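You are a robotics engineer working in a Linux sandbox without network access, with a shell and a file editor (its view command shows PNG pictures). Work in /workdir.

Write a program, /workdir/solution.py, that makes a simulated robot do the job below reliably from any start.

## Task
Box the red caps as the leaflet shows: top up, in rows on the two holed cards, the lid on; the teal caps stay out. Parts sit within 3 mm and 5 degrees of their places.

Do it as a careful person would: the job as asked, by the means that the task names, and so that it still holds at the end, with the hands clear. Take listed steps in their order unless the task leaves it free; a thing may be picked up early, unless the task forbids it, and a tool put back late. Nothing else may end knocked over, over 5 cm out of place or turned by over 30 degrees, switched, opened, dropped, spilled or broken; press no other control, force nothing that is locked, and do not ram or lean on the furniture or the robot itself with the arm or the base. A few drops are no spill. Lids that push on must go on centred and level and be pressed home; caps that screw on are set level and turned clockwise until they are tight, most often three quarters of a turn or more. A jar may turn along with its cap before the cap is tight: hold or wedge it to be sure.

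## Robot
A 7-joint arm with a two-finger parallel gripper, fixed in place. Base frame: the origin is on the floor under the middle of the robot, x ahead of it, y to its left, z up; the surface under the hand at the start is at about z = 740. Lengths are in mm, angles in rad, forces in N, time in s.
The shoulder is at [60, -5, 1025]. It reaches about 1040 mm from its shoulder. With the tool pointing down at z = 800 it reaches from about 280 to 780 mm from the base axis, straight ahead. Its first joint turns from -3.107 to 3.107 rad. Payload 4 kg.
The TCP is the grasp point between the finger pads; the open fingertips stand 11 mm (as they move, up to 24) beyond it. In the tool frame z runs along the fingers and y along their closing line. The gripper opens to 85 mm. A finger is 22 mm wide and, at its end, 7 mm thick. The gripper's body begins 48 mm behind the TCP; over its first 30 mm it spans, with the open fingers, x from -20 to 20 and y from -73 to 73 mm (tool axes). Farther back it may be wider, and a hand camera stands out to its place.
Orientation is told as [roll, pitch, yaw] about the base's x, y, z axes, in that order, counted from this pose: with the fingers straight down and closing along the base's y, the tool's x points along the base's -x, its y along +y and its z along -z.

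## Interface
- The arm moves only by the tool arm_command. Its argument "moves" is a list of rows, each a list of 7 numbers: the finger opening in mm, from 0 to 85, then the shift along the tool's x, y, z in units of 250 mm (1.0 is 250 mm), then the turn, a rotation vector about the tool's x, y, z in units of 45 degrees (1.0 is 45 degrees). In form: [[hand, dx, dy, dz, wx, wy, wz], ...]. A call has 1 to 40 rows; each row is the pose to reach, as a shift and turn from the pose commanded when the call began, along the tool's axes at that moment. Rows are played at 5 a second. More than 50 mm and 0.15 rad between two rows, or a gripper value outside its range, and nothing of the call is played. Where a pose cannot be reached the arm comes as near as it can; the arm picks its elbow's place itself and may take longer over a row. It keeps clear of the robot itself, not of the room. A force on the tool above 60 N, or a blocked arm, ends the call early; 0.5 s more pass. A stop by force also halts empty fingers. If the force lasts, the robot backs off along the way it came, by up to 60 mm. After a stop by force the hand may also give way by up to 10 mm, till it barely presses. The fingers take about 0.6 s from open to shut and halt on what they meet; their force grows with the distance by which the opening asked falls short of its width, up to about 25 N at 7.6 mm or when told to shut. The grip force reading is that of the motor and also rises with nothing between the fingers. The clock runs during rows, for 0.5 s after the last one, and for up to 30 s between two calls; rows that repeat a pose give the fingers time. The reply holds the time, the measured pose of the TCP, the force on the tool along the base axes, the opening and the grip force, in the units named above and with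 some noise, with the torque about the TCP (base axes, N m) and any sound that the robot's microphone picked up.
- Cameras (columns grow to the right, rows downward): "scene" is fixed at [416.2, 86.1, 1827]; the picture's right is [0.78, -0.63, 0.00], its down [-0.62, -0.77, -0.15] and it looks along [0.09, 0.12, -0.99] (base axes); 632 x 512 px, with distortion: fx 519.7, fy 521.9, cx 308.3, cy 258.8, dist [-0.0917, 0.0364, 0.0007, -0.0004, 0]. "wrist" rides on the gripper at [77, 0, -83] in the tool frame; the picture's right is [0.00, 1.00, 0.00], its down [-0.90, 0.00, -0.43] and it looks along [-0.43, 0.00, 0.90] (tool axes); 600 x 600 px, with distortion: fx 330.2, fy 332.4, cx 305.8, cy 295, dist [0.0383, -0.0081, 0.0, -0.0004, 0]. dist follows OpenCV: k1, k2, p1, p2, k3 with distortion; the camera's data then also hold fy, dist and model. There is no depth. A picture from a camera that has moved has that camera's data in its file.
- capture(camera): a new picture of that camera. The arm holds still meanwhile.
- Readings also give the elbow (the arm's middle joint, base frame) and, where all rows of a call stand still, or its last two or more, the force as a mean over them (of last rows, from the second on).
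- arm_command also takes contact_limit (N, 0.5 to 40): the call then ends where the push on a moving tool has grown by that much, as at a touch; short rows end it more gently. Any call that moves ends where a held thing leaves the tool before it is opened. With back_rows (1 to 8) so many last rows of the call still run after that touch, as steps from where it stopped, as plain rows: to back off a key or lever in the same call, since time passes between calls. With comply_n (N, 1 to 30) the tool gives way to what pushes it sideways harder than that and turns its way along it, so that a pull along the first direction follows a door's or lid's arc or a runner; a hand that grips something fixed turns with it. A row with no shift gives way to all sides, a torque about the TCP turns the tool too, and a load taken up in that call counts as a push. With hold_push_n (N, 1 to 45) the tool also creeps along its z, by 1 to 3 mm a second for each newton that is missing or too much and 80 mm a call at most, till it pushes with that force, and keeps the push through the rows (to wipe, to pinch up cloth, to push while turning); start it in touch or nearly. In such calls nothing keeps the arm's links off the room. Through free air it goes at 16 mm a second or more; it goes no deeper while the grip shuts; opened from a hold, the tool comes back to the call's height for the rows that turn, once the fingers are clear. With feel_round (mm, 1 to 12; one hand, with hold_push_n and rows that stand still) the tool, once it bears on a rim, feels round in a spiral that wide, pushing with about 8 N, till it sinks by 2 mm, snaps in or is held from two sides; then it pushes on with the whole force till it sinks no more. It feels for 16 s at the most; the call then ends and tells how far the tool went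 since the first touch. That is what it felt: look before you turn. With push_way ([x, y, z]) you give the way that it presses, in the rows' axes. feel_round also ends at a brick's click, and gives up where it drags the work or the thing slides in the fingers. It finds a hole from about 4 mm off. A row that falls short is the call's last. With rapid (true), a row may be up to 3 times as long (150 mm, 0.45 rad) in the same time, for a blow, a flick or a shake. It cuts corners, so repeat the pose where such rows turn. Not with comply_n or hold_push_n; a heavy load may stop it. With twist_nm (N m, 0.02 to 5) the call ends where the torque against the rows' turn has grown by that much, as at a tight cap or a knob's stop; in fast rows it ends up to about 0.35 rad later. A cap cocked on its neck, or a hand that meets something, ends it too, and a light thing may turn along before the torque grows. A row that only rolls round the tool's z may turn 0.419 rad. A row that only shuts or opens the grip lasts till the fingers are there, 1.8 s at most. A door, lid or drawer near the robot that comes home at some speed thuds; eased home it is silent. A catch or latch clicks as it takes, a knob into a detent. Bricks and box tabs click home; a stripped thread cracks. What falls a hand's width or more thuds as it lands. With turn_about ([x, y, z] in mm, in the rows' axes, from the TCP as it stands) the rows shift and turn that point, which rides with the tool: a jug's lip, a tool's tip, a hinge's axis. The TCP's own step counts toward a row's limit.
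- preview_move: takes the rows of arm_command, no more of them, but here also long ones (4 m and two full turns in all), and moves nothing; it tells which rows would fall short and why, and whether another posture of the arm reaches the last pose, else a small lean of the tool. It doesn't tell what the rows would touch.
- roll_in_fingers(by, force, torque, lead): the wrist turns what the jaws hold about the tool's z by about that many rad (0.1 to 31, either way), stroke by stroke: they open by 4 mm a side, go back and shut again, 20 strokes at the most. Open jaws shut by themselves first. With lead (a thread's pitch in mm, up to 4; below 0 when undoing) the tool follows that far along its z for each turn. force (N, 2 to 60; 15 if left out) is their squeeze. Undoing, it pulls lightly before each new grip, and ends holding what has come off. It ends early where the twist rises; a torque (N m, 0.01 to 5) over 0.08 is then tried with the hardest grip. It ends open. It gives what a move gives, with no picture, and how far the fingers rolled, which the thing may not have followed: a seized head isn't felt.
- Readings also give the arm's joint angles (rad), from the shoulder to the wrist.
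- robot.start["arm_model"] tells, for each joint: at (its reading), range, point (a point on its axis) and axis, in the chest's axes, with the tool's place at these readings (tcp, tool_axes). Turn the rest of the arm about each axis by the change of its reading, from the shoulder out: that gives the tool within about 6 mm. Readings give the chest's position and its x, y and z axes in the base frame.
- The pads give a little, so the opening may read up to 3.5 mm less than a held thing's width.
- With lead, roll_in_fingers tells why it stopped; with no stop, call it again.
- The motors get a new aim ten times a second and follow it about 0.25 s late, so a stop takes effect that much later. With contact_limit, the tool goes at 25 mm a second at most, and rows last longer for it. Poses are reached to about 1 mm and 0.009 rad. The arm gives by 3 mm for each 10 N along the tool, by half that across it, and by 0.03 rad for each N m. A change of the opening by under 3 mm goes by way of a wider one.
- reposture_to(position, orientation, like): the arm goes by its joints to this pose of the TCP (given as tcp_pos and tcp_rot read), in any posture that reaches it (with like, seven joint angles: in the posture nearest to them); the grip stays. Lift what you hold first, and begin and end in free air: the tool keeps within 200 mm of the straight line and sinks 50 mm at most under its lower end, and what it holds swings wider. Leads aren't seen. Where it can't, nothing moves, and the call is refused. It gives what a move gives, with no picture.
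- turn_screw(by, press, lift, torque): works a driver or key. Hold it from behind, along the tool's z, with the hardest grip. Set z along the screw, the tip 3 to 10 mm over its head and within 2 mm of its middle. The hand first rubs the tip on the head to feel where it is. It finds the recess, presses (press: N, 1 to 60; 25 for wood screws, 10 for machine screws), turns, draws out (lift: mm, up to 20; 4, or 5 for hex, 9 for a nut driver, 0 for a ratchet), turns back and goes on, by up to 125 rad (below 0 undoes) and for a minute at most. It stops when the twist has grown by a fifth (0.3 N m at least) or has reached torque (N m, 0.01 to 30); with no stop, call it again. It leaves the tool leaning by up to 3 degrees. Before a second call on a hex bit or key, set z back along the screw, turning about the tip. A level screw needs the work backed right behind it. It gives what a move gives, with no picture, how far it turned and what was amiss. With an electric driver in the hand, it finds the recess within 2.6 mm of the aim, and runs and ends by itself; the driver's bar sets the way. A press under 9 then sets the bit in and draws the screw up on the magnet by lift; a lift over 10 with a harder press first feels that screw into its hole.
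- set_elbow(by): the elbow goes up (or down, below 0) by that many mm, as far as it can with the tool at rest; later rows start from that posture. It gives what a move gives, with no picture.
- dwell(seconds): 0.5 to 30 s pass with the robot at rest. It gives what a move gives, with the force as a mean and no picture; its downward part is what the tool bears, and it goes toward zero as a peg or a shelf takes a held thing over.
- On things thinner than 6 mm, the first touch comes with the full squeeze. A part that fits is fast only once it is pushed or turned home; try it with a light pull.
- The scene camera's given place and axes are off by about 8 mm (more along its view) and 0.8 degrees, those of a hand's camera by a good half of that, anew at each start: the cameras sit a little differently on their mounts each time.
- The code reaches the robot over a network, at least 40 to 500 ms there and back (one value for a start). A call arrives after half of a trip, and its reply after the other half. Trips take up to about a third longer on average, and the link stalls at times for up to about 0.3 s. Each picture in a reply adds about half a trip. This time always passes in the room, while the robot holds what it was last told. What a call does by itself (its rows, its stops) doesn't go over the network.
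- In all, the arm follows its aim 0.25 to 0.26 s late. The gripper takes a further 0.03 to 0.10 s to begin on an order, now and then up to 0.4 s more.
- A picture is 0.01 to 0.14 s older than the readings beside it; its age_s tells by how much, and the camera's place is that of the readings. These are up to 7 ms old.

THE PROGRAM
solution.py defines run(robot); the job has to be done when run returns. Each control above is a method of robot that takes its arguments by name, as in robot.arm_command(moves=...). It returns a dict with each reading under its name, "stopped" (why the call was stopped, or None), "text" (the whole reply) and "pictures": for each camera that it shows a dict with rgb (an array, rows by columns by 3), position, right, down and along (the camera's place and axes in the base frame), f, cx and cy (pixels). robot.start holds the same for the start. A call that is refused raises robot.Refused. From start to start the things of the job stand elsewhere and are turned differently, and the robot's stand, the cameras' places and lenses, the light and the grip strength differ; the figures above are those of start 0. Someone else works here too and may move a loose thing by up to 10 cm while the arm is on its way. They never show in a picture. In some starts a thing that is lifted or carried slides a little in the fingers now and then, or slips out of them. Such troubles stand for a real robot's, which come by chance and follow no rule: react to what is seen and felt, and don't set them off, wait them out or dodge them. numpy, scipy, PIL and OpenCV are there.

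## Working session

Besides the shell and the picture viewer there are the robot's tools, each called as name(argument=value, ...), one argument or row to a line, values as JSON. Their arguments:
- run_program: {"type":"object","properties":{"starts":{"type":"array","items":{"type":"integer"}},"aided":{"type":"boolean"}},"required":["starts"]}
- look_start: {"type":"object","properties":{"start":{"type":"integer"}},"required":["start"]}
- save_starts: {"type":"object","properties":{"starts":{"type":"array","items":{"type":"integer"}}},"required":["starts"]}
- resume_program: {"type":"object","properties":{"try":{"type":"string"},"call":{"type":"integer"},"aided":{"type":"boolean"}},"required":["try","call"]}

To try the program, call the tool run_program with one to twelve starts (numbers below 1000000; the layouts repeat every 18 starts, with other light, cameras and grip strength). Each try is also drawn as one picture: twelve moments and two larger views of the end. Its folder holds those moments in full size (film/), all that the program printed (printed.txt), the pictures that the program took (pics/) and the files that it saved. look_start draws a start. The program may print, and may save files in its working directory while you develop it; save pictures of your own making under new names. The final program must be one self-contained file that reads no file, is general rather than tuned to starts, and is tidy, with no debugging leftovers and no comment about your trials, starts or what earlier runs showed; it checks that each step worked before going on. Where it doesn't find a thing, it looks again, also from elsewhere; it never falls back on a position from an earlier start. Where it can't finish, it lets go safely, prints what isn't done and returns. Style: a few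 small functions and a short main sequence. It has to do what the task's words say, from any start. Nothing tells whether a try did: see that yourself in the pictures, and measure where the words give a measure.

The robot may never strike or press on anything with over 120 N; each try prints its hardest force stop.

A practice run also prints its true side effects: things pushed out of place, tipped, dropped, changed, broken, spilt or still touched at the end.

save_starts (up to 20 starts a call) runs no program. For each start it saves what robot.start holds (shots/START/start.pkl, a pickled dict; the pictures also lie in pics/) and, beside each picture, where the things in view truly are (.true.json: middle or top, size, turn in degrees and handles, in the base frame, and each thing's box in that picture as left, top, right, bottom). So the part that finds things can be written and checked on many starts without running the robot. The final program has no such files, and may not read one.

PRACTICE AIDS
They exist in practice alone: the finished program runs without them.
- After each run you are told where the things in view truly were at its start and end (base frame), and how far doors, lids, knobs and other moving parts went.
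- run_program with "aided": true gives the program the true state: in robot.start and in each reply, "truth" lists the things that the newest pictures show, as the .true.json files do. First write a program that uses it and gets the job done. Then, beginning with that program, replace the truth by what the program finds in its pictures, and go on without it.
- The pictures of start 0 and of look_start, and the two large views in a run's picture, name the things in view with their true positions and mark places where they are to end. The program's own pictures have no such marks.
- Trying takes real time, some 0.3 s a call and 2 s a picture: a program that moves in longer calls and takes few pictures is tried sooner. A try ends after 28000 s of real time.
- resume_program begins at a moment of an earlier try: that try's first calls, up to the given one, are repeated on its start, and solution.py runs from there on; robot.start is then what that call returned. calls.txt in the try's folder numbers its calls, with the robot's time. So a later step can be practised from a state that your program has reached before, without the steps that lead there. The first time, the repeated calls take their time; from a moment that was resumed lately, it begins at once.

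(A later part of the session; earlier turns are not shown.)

```bash
cd /workdir; ls runs/002_start0 runs/002_start0/pics | head -70; cut -c1-330 runs/002_start0/printed.txt; head -20 runs/002_start0/calls.txt | cut -c1-200
```

```text
runs/002_start0:
calls.txt
film
film.png
log.pkl
pics
printed.txt
solution.py

runs/002_start0/pics:
000_scene.json
000_scene.png
000_wrist.json
000_wrist.png
004_wrist.json
004_wrist.png
006_wrist.json
006_wrist.png
009_wrist.json
009_wrist.png
011_wrist.json
011_wrist.png
013_wrist.json
013_wrist.png
016_wrist.json
016_wrist.png
018_wrist.json
018_wrist.png
020_wrist.json
020_wrist.png
022_wrist.json
022_wrist.png
025_wrist.json
025_wrist.png
028_wrist.json
028_wrist.png
030_wrist.json
030_wrist.png
033_wrist.json
033_wrist.png
035_wrist.json
035_wrist.png
037_wrist.json
037_wrist.png
039_wrist.json
039_wrist.png
042_wrist.json
042_wrist.png
044_wrist.json
044_wrist.png
045_scene.json
045_scene.png
049_wrist.json
049_wrist.png
dict_keys(['stopped', 'text', 'time', 'tcp_pos', 'tcp_rot', 'force', 'torque', 'finger_gap', 'grip_force', 'joint angles', 'elbow', 'chest position', 'chest axes', 'truth', 'pictures', 'arm_model'])
[('cap carton', [578.0, 199.0, 767.0]), ('holed card', [753.0, 420.0, 752.0]), ('drained cap', [406.0, 285.0, 750.0]), ('drained cap', [454.0, 145.0, 750.0]), ('drained cap', [643.0, 440.0, 754.0]), ('drained cap', [377.0, 349.0, 750.0]), ('drained cap', [377.0, 475.0, 750.0]), ('drained cap', [636.0, 561.0, 750.0]), ('drained c
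time: 8.7
tcp_pos: [480.0, 149.9, 1080.3]
tcp_rot: [0.002, 0.004, -3.138]
force: [0.5, -0.2, 1.1]
torque: [-0.01, -0.05, 0.0]
finger_gap: 85.2
grip_force: 0.0
joint angles: [0.447, 0.319, 0.152, 1.363, -0.045, 1.461, -0.293]
elbow: [182.7, 50.6, 1422.2]
chest position: [0.0, -0.1, 1024.8]
chest axes: [[1.0, 0.0, 0.0], [0.0, 1.0, 0.0], [0.0, 0.0, 1.0]]
home t 9.5 err [-0.1  0.   0.1] [-0.002  -0.002   0.0036] F [-0.3, 0.2, -0.2] gap 85.2 0.1 q [0.447, 0.319, 0.152, 1.363, -0.045, 1.461, -0.293] None []
time: 9.5
tcp_pos: [479.9, 150.0, 1080.1]
tcp_rot: [0.002, 0.002, -3.138]
force: [-0.3, 0.2, -0.2]
mean force: [0.27, 0.02, -0.07]
torque: [0.0, 0.0, -0.01]
finger_gap: 85.2
grip_force: 0.1
joint angles: [0.447, 0.319, 0.152, 1.363, -0.045, 1.461, -0.293]
elbow: [182.7, 50.6, 1422.2]
joints allow a turn about the tool's z of: [2.967, -4.189]
chest position: [0.0, -0.1, 1024.8]
chest axes: [[1.0, 0.0, 0.0], [0.0, 1.0, 0.0], [0.0, 0.0, 1.0]]
dict_keys(['stopped', 'text', 'time', 'tcp_pos', 'tcp_rot', 'force', 'mean force', 'torque', 'finger_gap', 'grip_force', 'joint angles', 'elbow', "joints allow a turn about the tool's z of", 'chest position', 'chest axes', 'truth', 'pictures'])
taken dict_keys(['stopped', 'text', 'taken', 'truth', 'pictures'])
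survey t 11.0 err [ 0.3 -0.3 -0.3] [-0.0018  0.0053  0.0008] F [-0.4, 0.4, -0.2] gap 85.2 0.0 q [0.609, 0.265, 0.157, 1.466, 0.173, 1.031, -0.524] None []
leaflet t 14.5 err [ 0.3  0.  -1.7] [-0.001  -0.0013 -0.0012] F [0.7, -0.6, 0.9] gap 85.2 0.1 q [1.264, 1.049, 1.328, 1.958, 0.443, -0.508, -1.388] None []
leaflet2 t 16.3 err [ 1.2  1.  -0.5] [-0.001  -0.0013 -0.0012] F [-0.9, -0.2, -0.6] gap 85.2 0.0 q [1.121, 1.192, 1.253, 1.785, 0.382, -0.506, -1.429] None []
lid t 19.4 err [-0.4  1.6 -0.8] [-0.0009 -0.0037 -0.002 ] F [-0.2, 0.6, 0.5] gap 85.2 0.1 q [0.215, 0.845, -0.272, 1.243, 0.552, 0.721, -0.712] None []
lid2 t 20.9 err [ 0.2  0.1 -0.7] [-0.     -0.006  -0.0016] F [-0.1, 0.8, 0.1] gap 85.2 0.1 q [0.176, 1.098, -0.391, 0.785, 0.361, 1.304, -0.461] None []
card t 22.9 err [-1.  -0.5 -0.7] [-0.0019  0.0011  0.0009] F [0.6, -0.3, -0.6] gap 85.2 0.0 q [-0.183, 0.888, -0.349, 1.321, 0.45, 0.653, -0.311] None []
card2 t 24.4 err [ 0.8 -0.2  0.4] [-0.0019  0.0031  0.0009] F [0.1, -0.6, 1.3] gap 30.5 0.0 q [-0.166, 0.955, -0.318, 1.314, 0.464, 0.59, -0.323] None []
card3 t 25.9 err [ 0.9 -2.5 -0.3] [ 0.0047 -0.0019  0.0033] F [-0.4, 0.6, 0.7] gap 84.9 0.1 q [-0.187, 0.899, -0.349, 1.297, 0.436, 0.66, -0.29] None []
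card4 t 29.7 err [ 0.4 -0.5  1.1] [-0.004  -0.002  -0.0022] F [0.0, -0.4, -0.2] gap 84.9 0.2 q [-0.276, 1.096, -0.756, 0.962, 0.689, 1.299, 1.22] None []
box t 31.5 err [-1.2 -1.3  1.2] [-0.004  -0.002  -0.0002] F [-0.1, -0.3, -0.3] gap 84.9 0.0 q [-0.03, 0.888, -0.782, 1.354, 0.644, 1.159, 0.747] None []
box2 t 34.6 err [-0.4  0.3  0.4] [-0.     -0.002  -0.0004] F [-0.2, -0.4, 1.1] gap 84.9 0.1 q [0.152, 0.789, -0.396, 1.36, 0.321, 1.054, -0.6] None []
box3 t 37.7 err [ 0.4  0.7 -0.3] [0.     0.     0.0002] F [0.2, 0.0, -0.5] gap 84.9 0.0 q [0.37, 0.75, 0.009, 1.367, -0.009, 1.025, -1.93] None []
cap t 39.3 err [-0.5  0.4 -0.6] [0.002  0.     0.0002] F [0.1, -0.4, 0.5] gap 84.9 0.1 q [0.344, 0.553, -0.009, 1.906, 0.007, 0.681, -1.927] None []
cap2 t 40.4 err [1.2 0.9 0.1] [-0.      0.002   0.0002] F [0.2, 0.0, -0.5] gap 49.9 0.1 q [0.349, 0.648, -0.002, 1.93, 0.0, 0.564, -1.92] None []
cap3 t 41.4 err [1.5 0.1 0.4] [0.     0.     0.0002] F [-0.4, 0.2, 0.1] gap 49.9 0.1 q [0.349, 0.675, 0.0, 1.939, -0.002, 0.527, -1.918] None []
cap4 t 43.3 err [1.3 0.  0.3] [0.     0.     0.0002] F [-0.2, 0.2, -0.5] gap 30.5 24.8 q [0.349, 0.675, 0.0, 1.939, -0.002, 0.527, -1.918] None []
cap5 t 44.9 err [ 0.1 -1.7  0.3] [0.     0.     0.0002] F [-0.6, -0.5, -0.5] gap 30.5 24.7 q [0.333, 0.515, -0.017, 1.885, 0.012, 0.744, -1.927] None []
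cap6 t 46.7 err [-0.7 -0.9  0.9] [0.     0.     0.0002] F [0.5, -0.1, 0.2] gap 30.5 24.6 q [0.346, 0.668, -0.003, 1.946, 0.003, 0.527, -1.922] None []
cap7 t 48.3 err [-0.6 -0.9  1. ] [0.     0.     0.0002] F [0.4, -0.5, 0.5] gap 40.4 0.1 q [0.346, 0.668, -0.003, 1.946, 0.003, 0.527, -1.922] None []
cap8 t 49.9 err [-0.7 -0.3  0. ] [0.     0.     0.0002] F [-0.9, 1.0, 0.1] gap 40.4 0.0 q [0.354, 0.513, 0.007, 1.887, -0.005, 0.742, -1.915] None []
{'stopped': None, 'text': 'would fall short: row 1 (row 1: joint 4 at its end (1 is at the shoulder); short by 186.0 mm and 0.0 rad; no clear posture reaches the last pose from here)', 'would fall short': 'row 1 (row 1: joint 4 at its end (1 is at the shoulder); short by 186.0 mm and 0.0 rad; no clear posture reaches the last po
1 8.7 s reposture_to
2 9.5 s arm_command
3 9.5 s capture
4 11.0 s arm_command
5 11.1 s capture
6 14.5 s arm_command
7 14.5 s capture
8 16.3 s arm_command
9 16.4 s capture
10 19.4 s arm_command
11 19.4 s capture
12 20.9 s arm_command
13 20.9 s capture
14 22.9 s arm_command
15 22.9 s capture
16 24.4 s arm_command
17 24.5 s capture
18 25.9 s arm_command
19 25.9 s capture
20 29.7 s arm_command
```

```bash
cd /workdir; cat > dev/mont.py <<'EOF'
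import sys,cv2,numpy as np
def mont(ims,out,cols=3,s=1.0):
    ims=[cv2.imread(i) if isinstance(i,str) else i for i in ims]
    ims=[cv2.resize(i,None,fx=s,fy=s,interpolation=cv2.INTER_CUBIC if s>1 else cv2.INTER_AREA) for i in ims]
    H=max(i.shape[0] for i in ims);W=max(i.shape[1] for i in ims)
    ims=[cv2.copyMakeBorder(i,0,H-i.shape[0],0,W-i.shape[1],0) for i in ims]
    while len(ims)%cols: ims.append(ims[0]*0)
    cv2.imwrite(out,np.vstack([np.hstack(ims[k:k+cols]) for k in range(0,len(ims),cols)]))
if __name__=='__main__': mont(sys.argv[4:],sys.argv[1],int(sys.argv[2]),float(sys.argv[3]))
EOF
P=runs/002_start0/pics; python3 -c "
import cv2,sys;sys.path.insert(0,'dev')
from mont import mont
P='$P'
mont([cv2.imread(f'{P}/{n:03d}_wrist.png') for n in (9,11)],'v/a.png',2,1.5)
mont([cv2.imread(f'{P}/{n:03d}_wrist.png') for n in (4,6,13,16,18,20)],'v/b.png',3,1)
mont([cv2.imread(f'{P}/{n:03d}_wrist.png') for n in (22,25,28,30,33,35)],'v/c.png',3,1)
mont([cv2.imread(f'{P}/{n:03d}_wrist.png') for n in (37,39,42,44)],'v/d.png',2,1.2)
"
```

```text
(no output)
```

View /workdir/v/a.png

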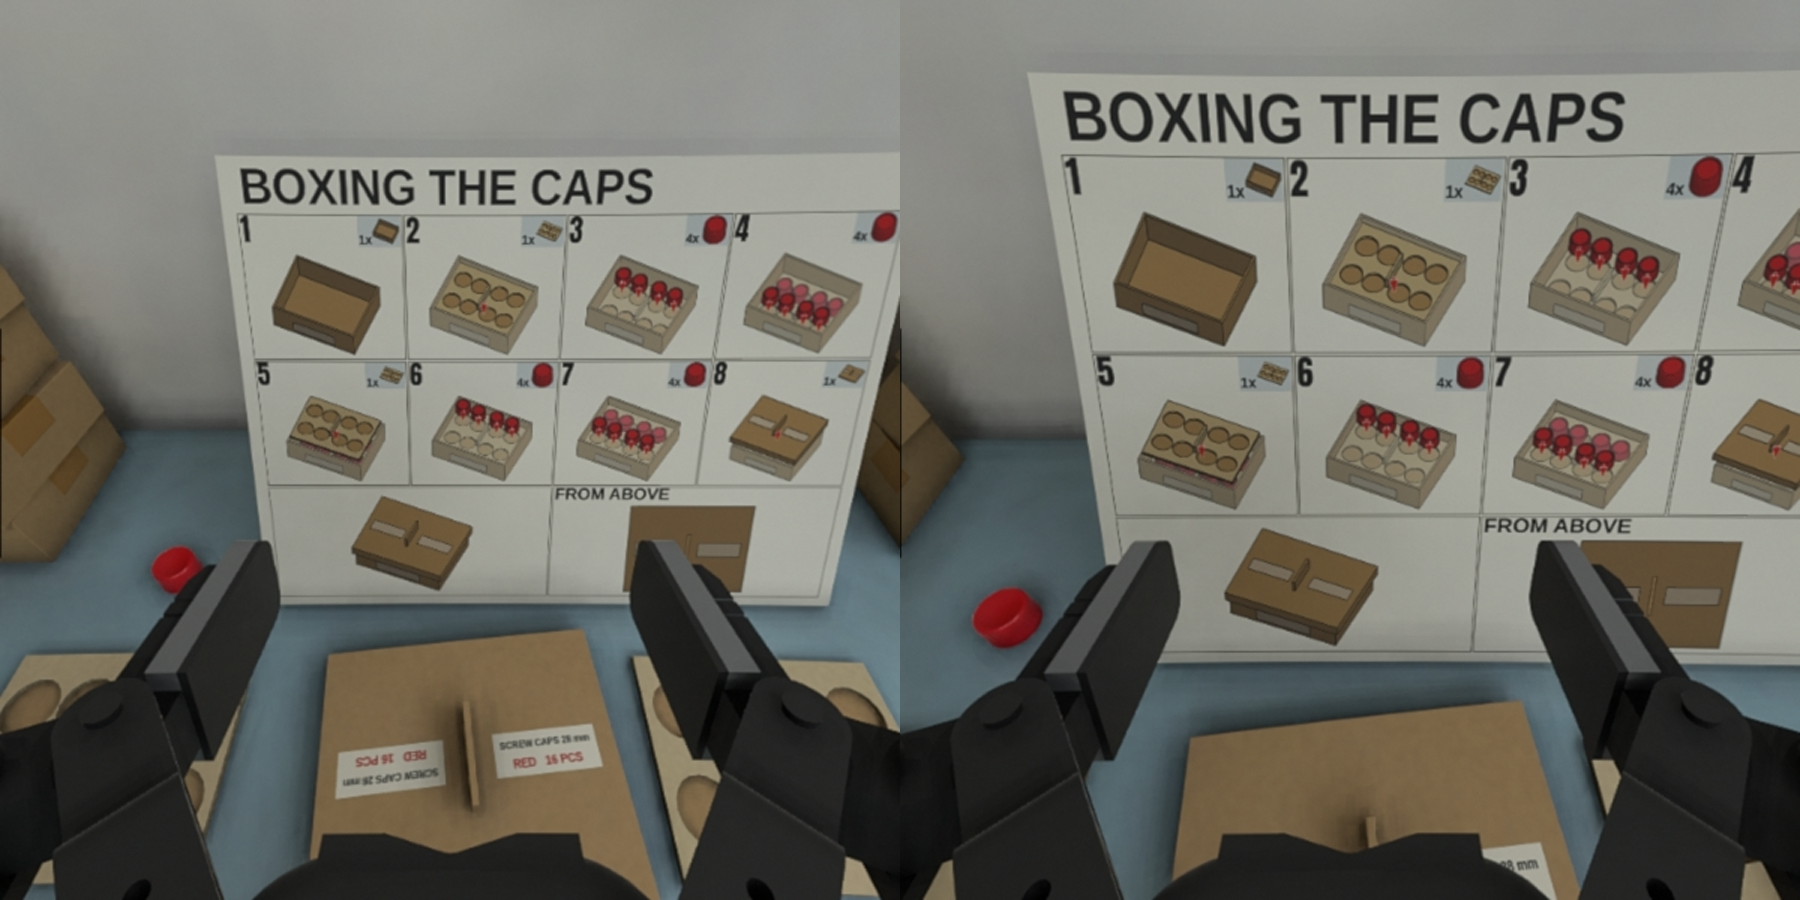

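View /workdir/v/b.png

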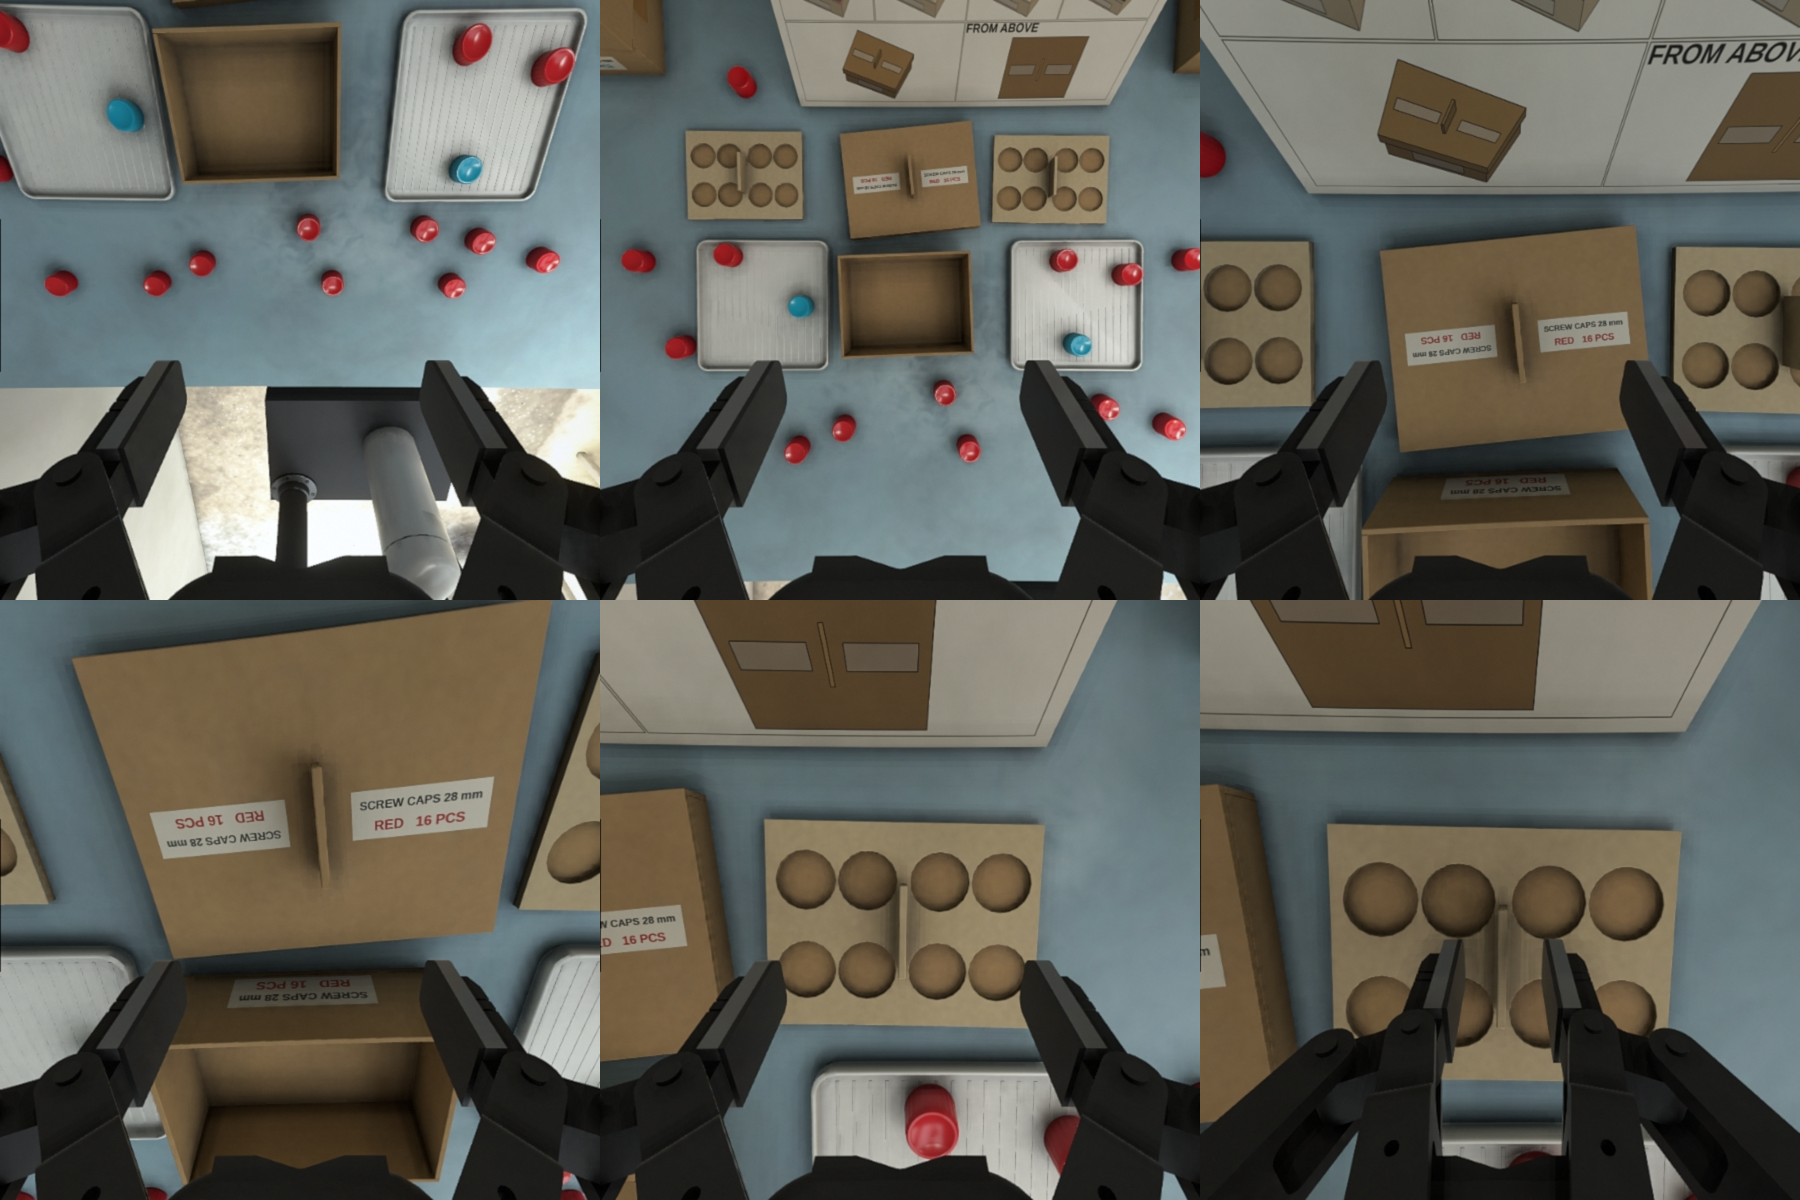

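View /workdir/v/c.png

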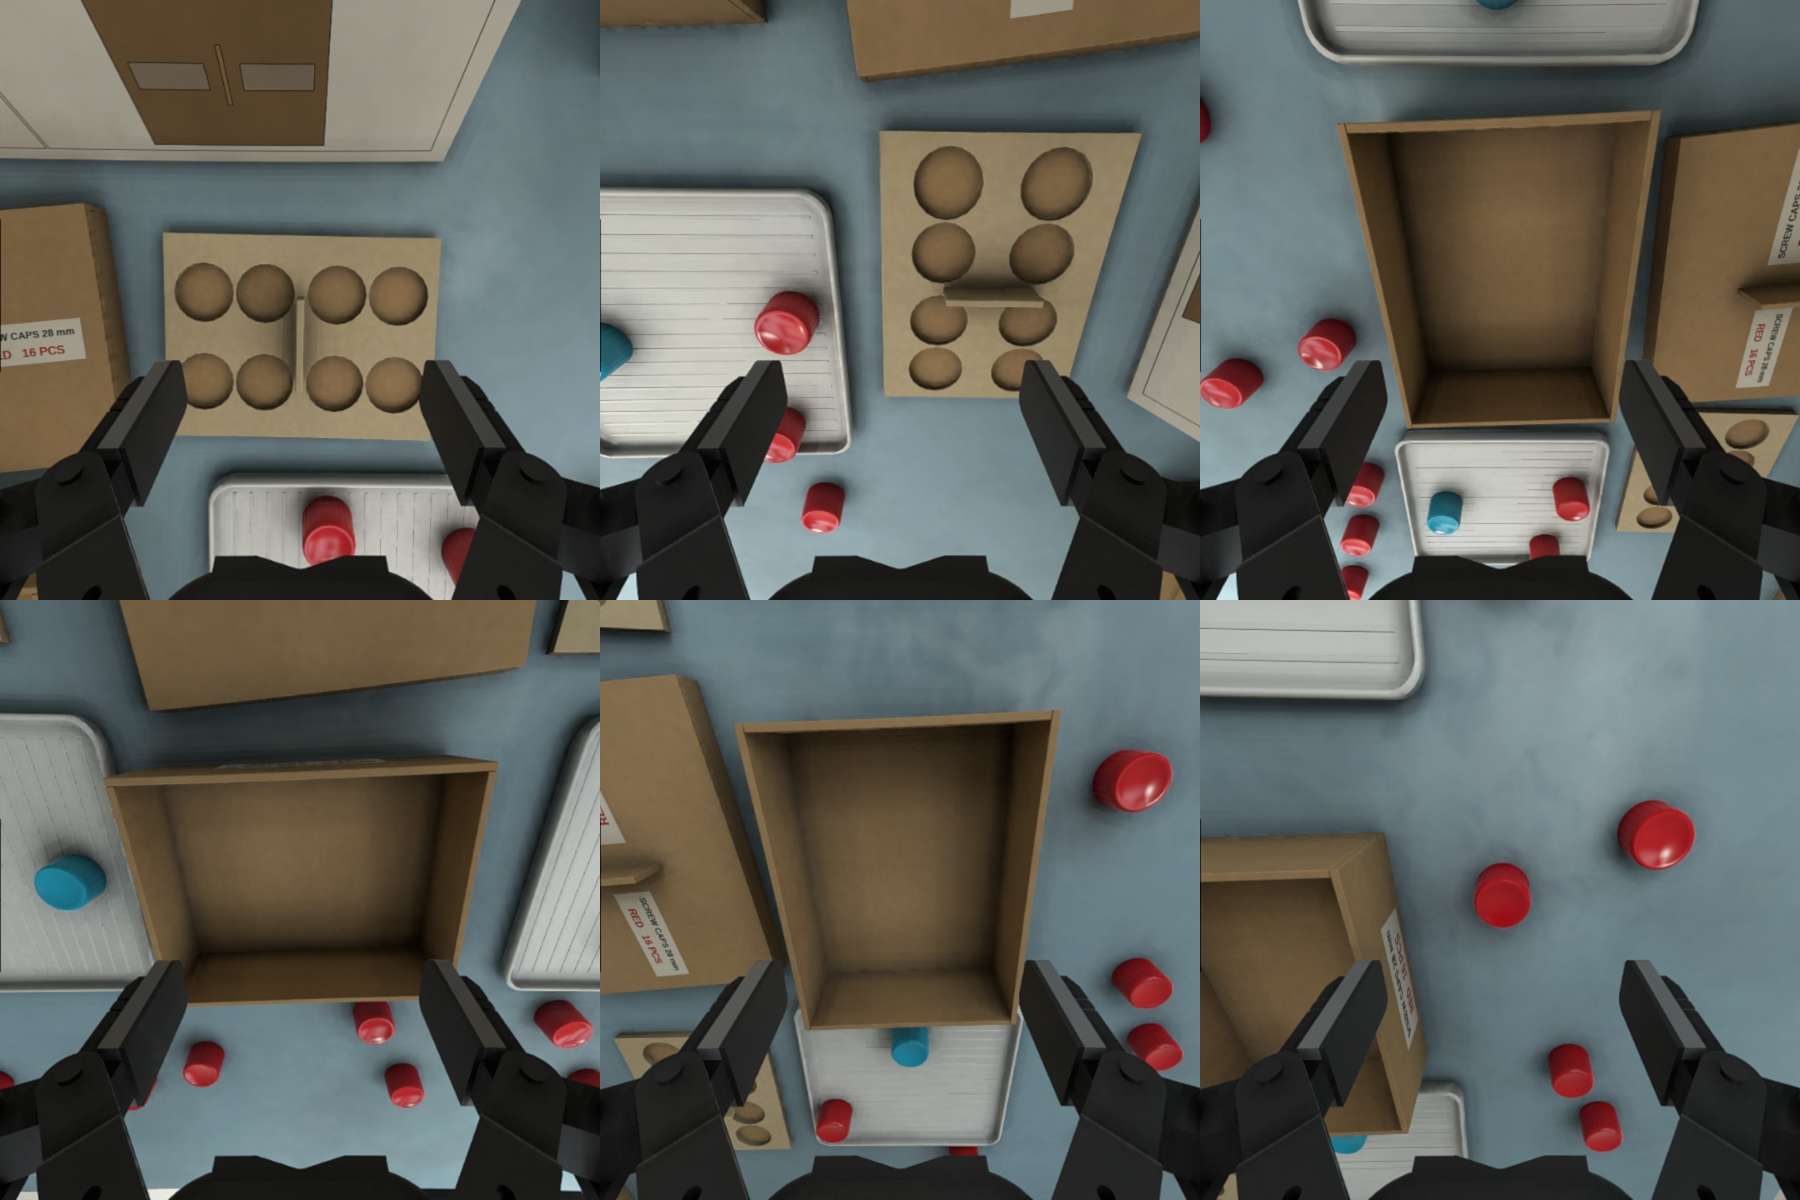

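View /workdir/v/d.png

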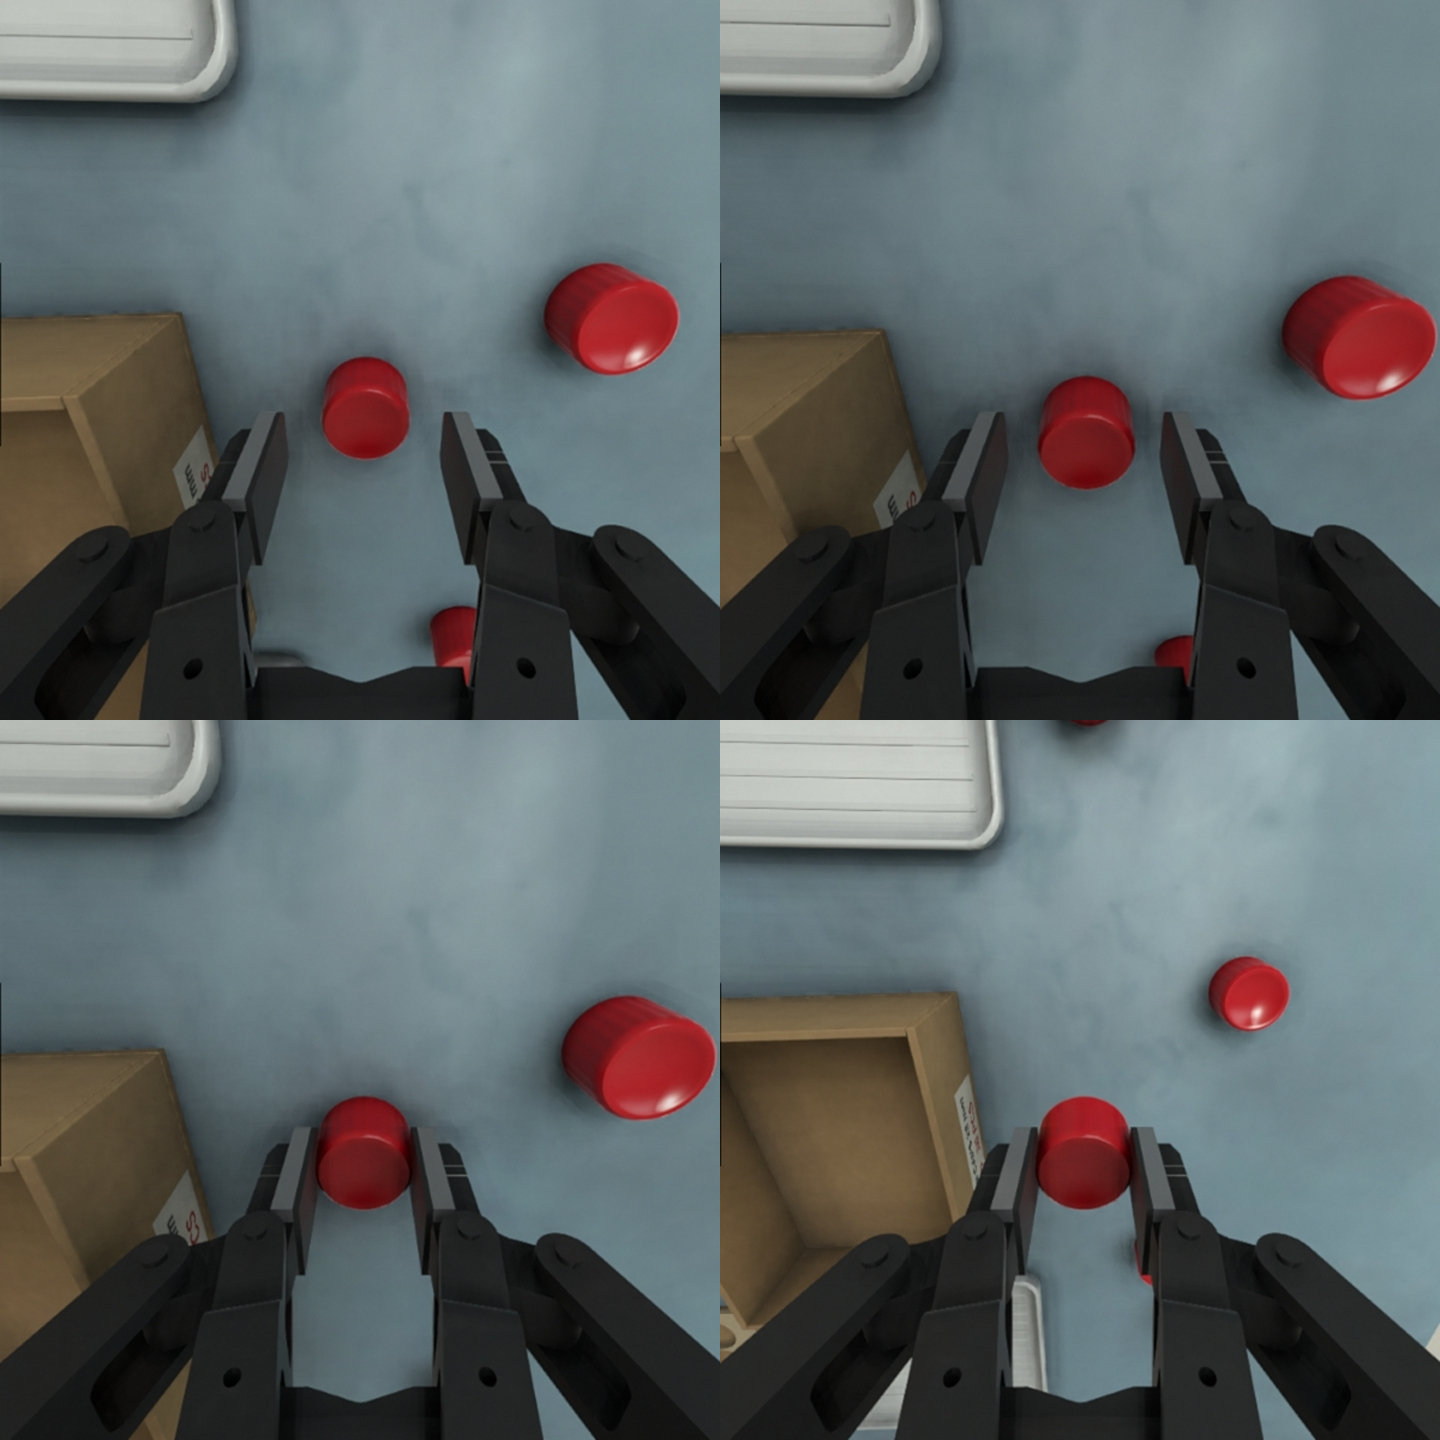

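```bash
cd /workdir; cat > dev/t1.py <<'EOF'
import pickle,numpy as np
from scipy.spatial.transform import Rotation as Rot
np.set_printoptions(precision=4,suppress=True,linewidth=200)
R0=np.diag([-1.,1,-1])
L=pickle.load(open('runs/002_start0/log.pkl','rb'))
for tag,o in L:
    if 'tcp_pos' in o: p=np.array(o['tcp_pos']);R=Rot.from_euler('xyz',o['tcp_rot']).as_matrix()@R0
    if 'wrist' in o.get('pictures',{}):
        c=o['pictures']['wrist'];Rc=np.array([c['right'],c['down'],c['along']]).T
        print(tag,R.T@(c['position']-p),Rot.from_matrix(R.T@Rc).as_euler('zyx'),c['age_s'],c['position'])
for i in range(0,18,3):
    o=pickle.load(open(f'shots/{i}/start.pkl','rb'));p=np.array(o['tcp_pos']);R=Rot.from_euler('xyz',o['tcp_rot']).as_matrix()@R0
    c=o['pictures']['wrist'];Rc=np.array([c['right'],c['down'],c['along']]).T
    print(i,R.T@(c['position']-p),Rot.from_matrix(R.T@Rc).as_euler('zyx'),c['f'],c['fy'],c['cx'],c['cy'],c['dist'],o['pictures']['scene']['f'],o['pictures']['scene']['position'])
print(L[3][1]['text'])
EOF
python3 dev/t1.py; cat runs/002_start0/pics/004_wrist.json
```

```text
start [ 77.3334  -0.5    -83.3548] [ 1.5701 -0.4445  0.0011] 0.022 [ 428.5  208.  1072.8]
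home [ 76.2662   0.4399 -83.2469] [ 1.5693 -0.4443 -0.0021] 0.023 [ 556.   150.  1163.5]
survey [ 76.8477   0.7237 -84.3031] [ 1.5709 -0.4421  0.0007] 0.03 [ 594.9  199.2 1208.4]
leaflet [ 77.0333   0.4674 -83.5574] [ 1.5688 -0.4445 -0.0012] 0.035 [ 668.   199.7 1099.2]
leaflet2 [ 76.9051   0.7674 -83.6169] [ 1.5687 -0.4445 -0.0011] 0.023 [ 728.8  200.4 1050.3]
lid [ 76.6679   0.5297 -83.4966] [ 1.5692 -0.4449 -0.0023] 0.044 [773.4 201.1 987.4]
lid2 [ 76.6029   0.4788 -83.4419] [ 1.5707 -0.4453 -0.002 ] 0.018 [776.3 199.5 913.2]
card [ 76.8193   0.1368 -83.6153] [ 1.569  -0.4455 -0.0019] 0.043 [782.7  -0.4 934.1]
card2 [ 76.6177   0.3369 -83.6744] [ 1.5691 -0.4437 -0.0022] 0.037 [789.5  -0.3 895.1]
card3 [ 76.5991   0.351  -83.5597] [ 1.5699 -0.4438 -0.0025] 0.031 [789.1  -3.2 934.5]
card4 [ 76.5653  -0.3022 -83.6077] [ 1.5691 -0.4465 -0.0012] 0.027 [700.1  76.4 914.4]
box [ 76.6673  -0.4491 -83.3084] [ 1.5694 -0.4444  0.0003] 0.035 [576.2 274.7 944.2]
box2 [ 76.7682   0.4688 -83.9466] [ 1.5708 -0.4447 -0.0016] 0.036 [654.2 198.8 944.5]
box3 [ 77.7999   0.7158 -83.4   ] [ 1.5708 -0.4432 -0.0006] 0.037 [577.7 121.9 943.1]
cap [ 77.2329   0.5158 -83.5546] [ 1.5699 -0.4417  0.0005] 0.018 [453.   68.  912.8]
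cap2 [ 77.3999   0.7836 -83.8986] [ 1.5694 -0.4438  0.001 ] 0.021 [454.6  68.5 869. ]
cap3 [ 77.0999   0.7157 -83.1   ] [ 1.5695 -0.4437 -0.0007] 0.02 [454.8  68.  855.5]
cap4 [ 77.0999   0.6157 -83.1   ] [ 1.5696 -0.4437 -0.0006] 0.018 [454.7  67.9 855.4]
cap5 [ 77.2999   0.3157 -83.4   ] [ 1.5703 -0.4438  0.0002] 0.025 [453.8  66.  933.7]
cap8 [ 77.2      0.2157 -83.1   ] [ 1.57   -0.4438 -0.    ] 0.024 [453.1  67.5 933.1]
0 [ 77.3334  -0.5    -83.3548] [ 1.5701 -0.4445  0.0011] 330.2 332.4 305.8 295.0 [ 0.0383 -0.0081  0.     -0.0004  0.    ] 519.7 [ 416.2   86.1 1827. ]
3 [ 77.4  -0.6 -83.4] [ 1.5719 -0.4454  0.0001] 330.2 332.4 305.8 295.0 [ 0.0383 -0.0081  0.     -0.0004  0.    ] 633.0 [ 324.1  170.5 2163.3]
6 [ 77.1  -0.1 -83. ] [ 1.5717 -0.4453 -0.0003] 330.2 332.4 305.8 295.0 [ 0.0383 -0.0081  0.     -0.0004  0.    ] 475.8 [ 411.   272.3 1789.2]
9 [ 77.2  -0.4 -83.4] [ 1.5725 -0.4471  0.0004] 330.2 332.4 305.8 295.0 [ 0.0383 -0.0081  0.     -0.0004  0.    ] 416.2 [ 328.2   12.6 1829.2]
12 [ 77.3  -0.6 -83.1] [ 1.5717 -0.4453 -0.0012] 330.2 332.4 305.8 295.0 [ 0.0383 -0.0081  0.     -0.0004  0.    ] 436.3 [ 346.   358.6 1879.6]
15 [ 76.7338   0.5    -83.1536] [ 1.5697 -0.4442  0.001 ] 330.2 332.4 305.8 295.0 [ 0.0383 -0.0081  0.     -0.0004  0.    ] 550.8 [ 301.4  430.  1834.3]
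taken
{"position": [556.0, 150.0, 1163.5], "right": [0.0049, -1.0, 0.0035], "down": [-0.9038, -0.0029, 0.428], "along": [-0.428, -0.0053, -0.9038], "f": 330.2, "cx": 305.8, "cy": 295.0, "fy": 332.4, "dist": [0.0383, -0.0081, 0.0, -0.0004, 0], "model": "radial", "age_s": 0.023}
```

```bash
cd /workdir; python3 -c "
import cv2,sys;sys.path.insert(0,'dev')
from mont import mont
P='runs/002_start0/pics'
a=cv2.imread(f'{P}/044_wrist.png')[300:500,200:420]
a=(255*(a/255.)**0.6).astype('uint8')
b=cv2.imread(f'{P}/025_wrist.png')[120:340,270:490]
c=cv2.imread(f'{P}/035_wrist.png')[200:400,0:220]
d=cv2.imread(f'{P}/020_wrist.png')[170:370,0:220]
mont([a,b,c,d],'v/a.png',2,3.5)
"
```

```text
(no output)
```

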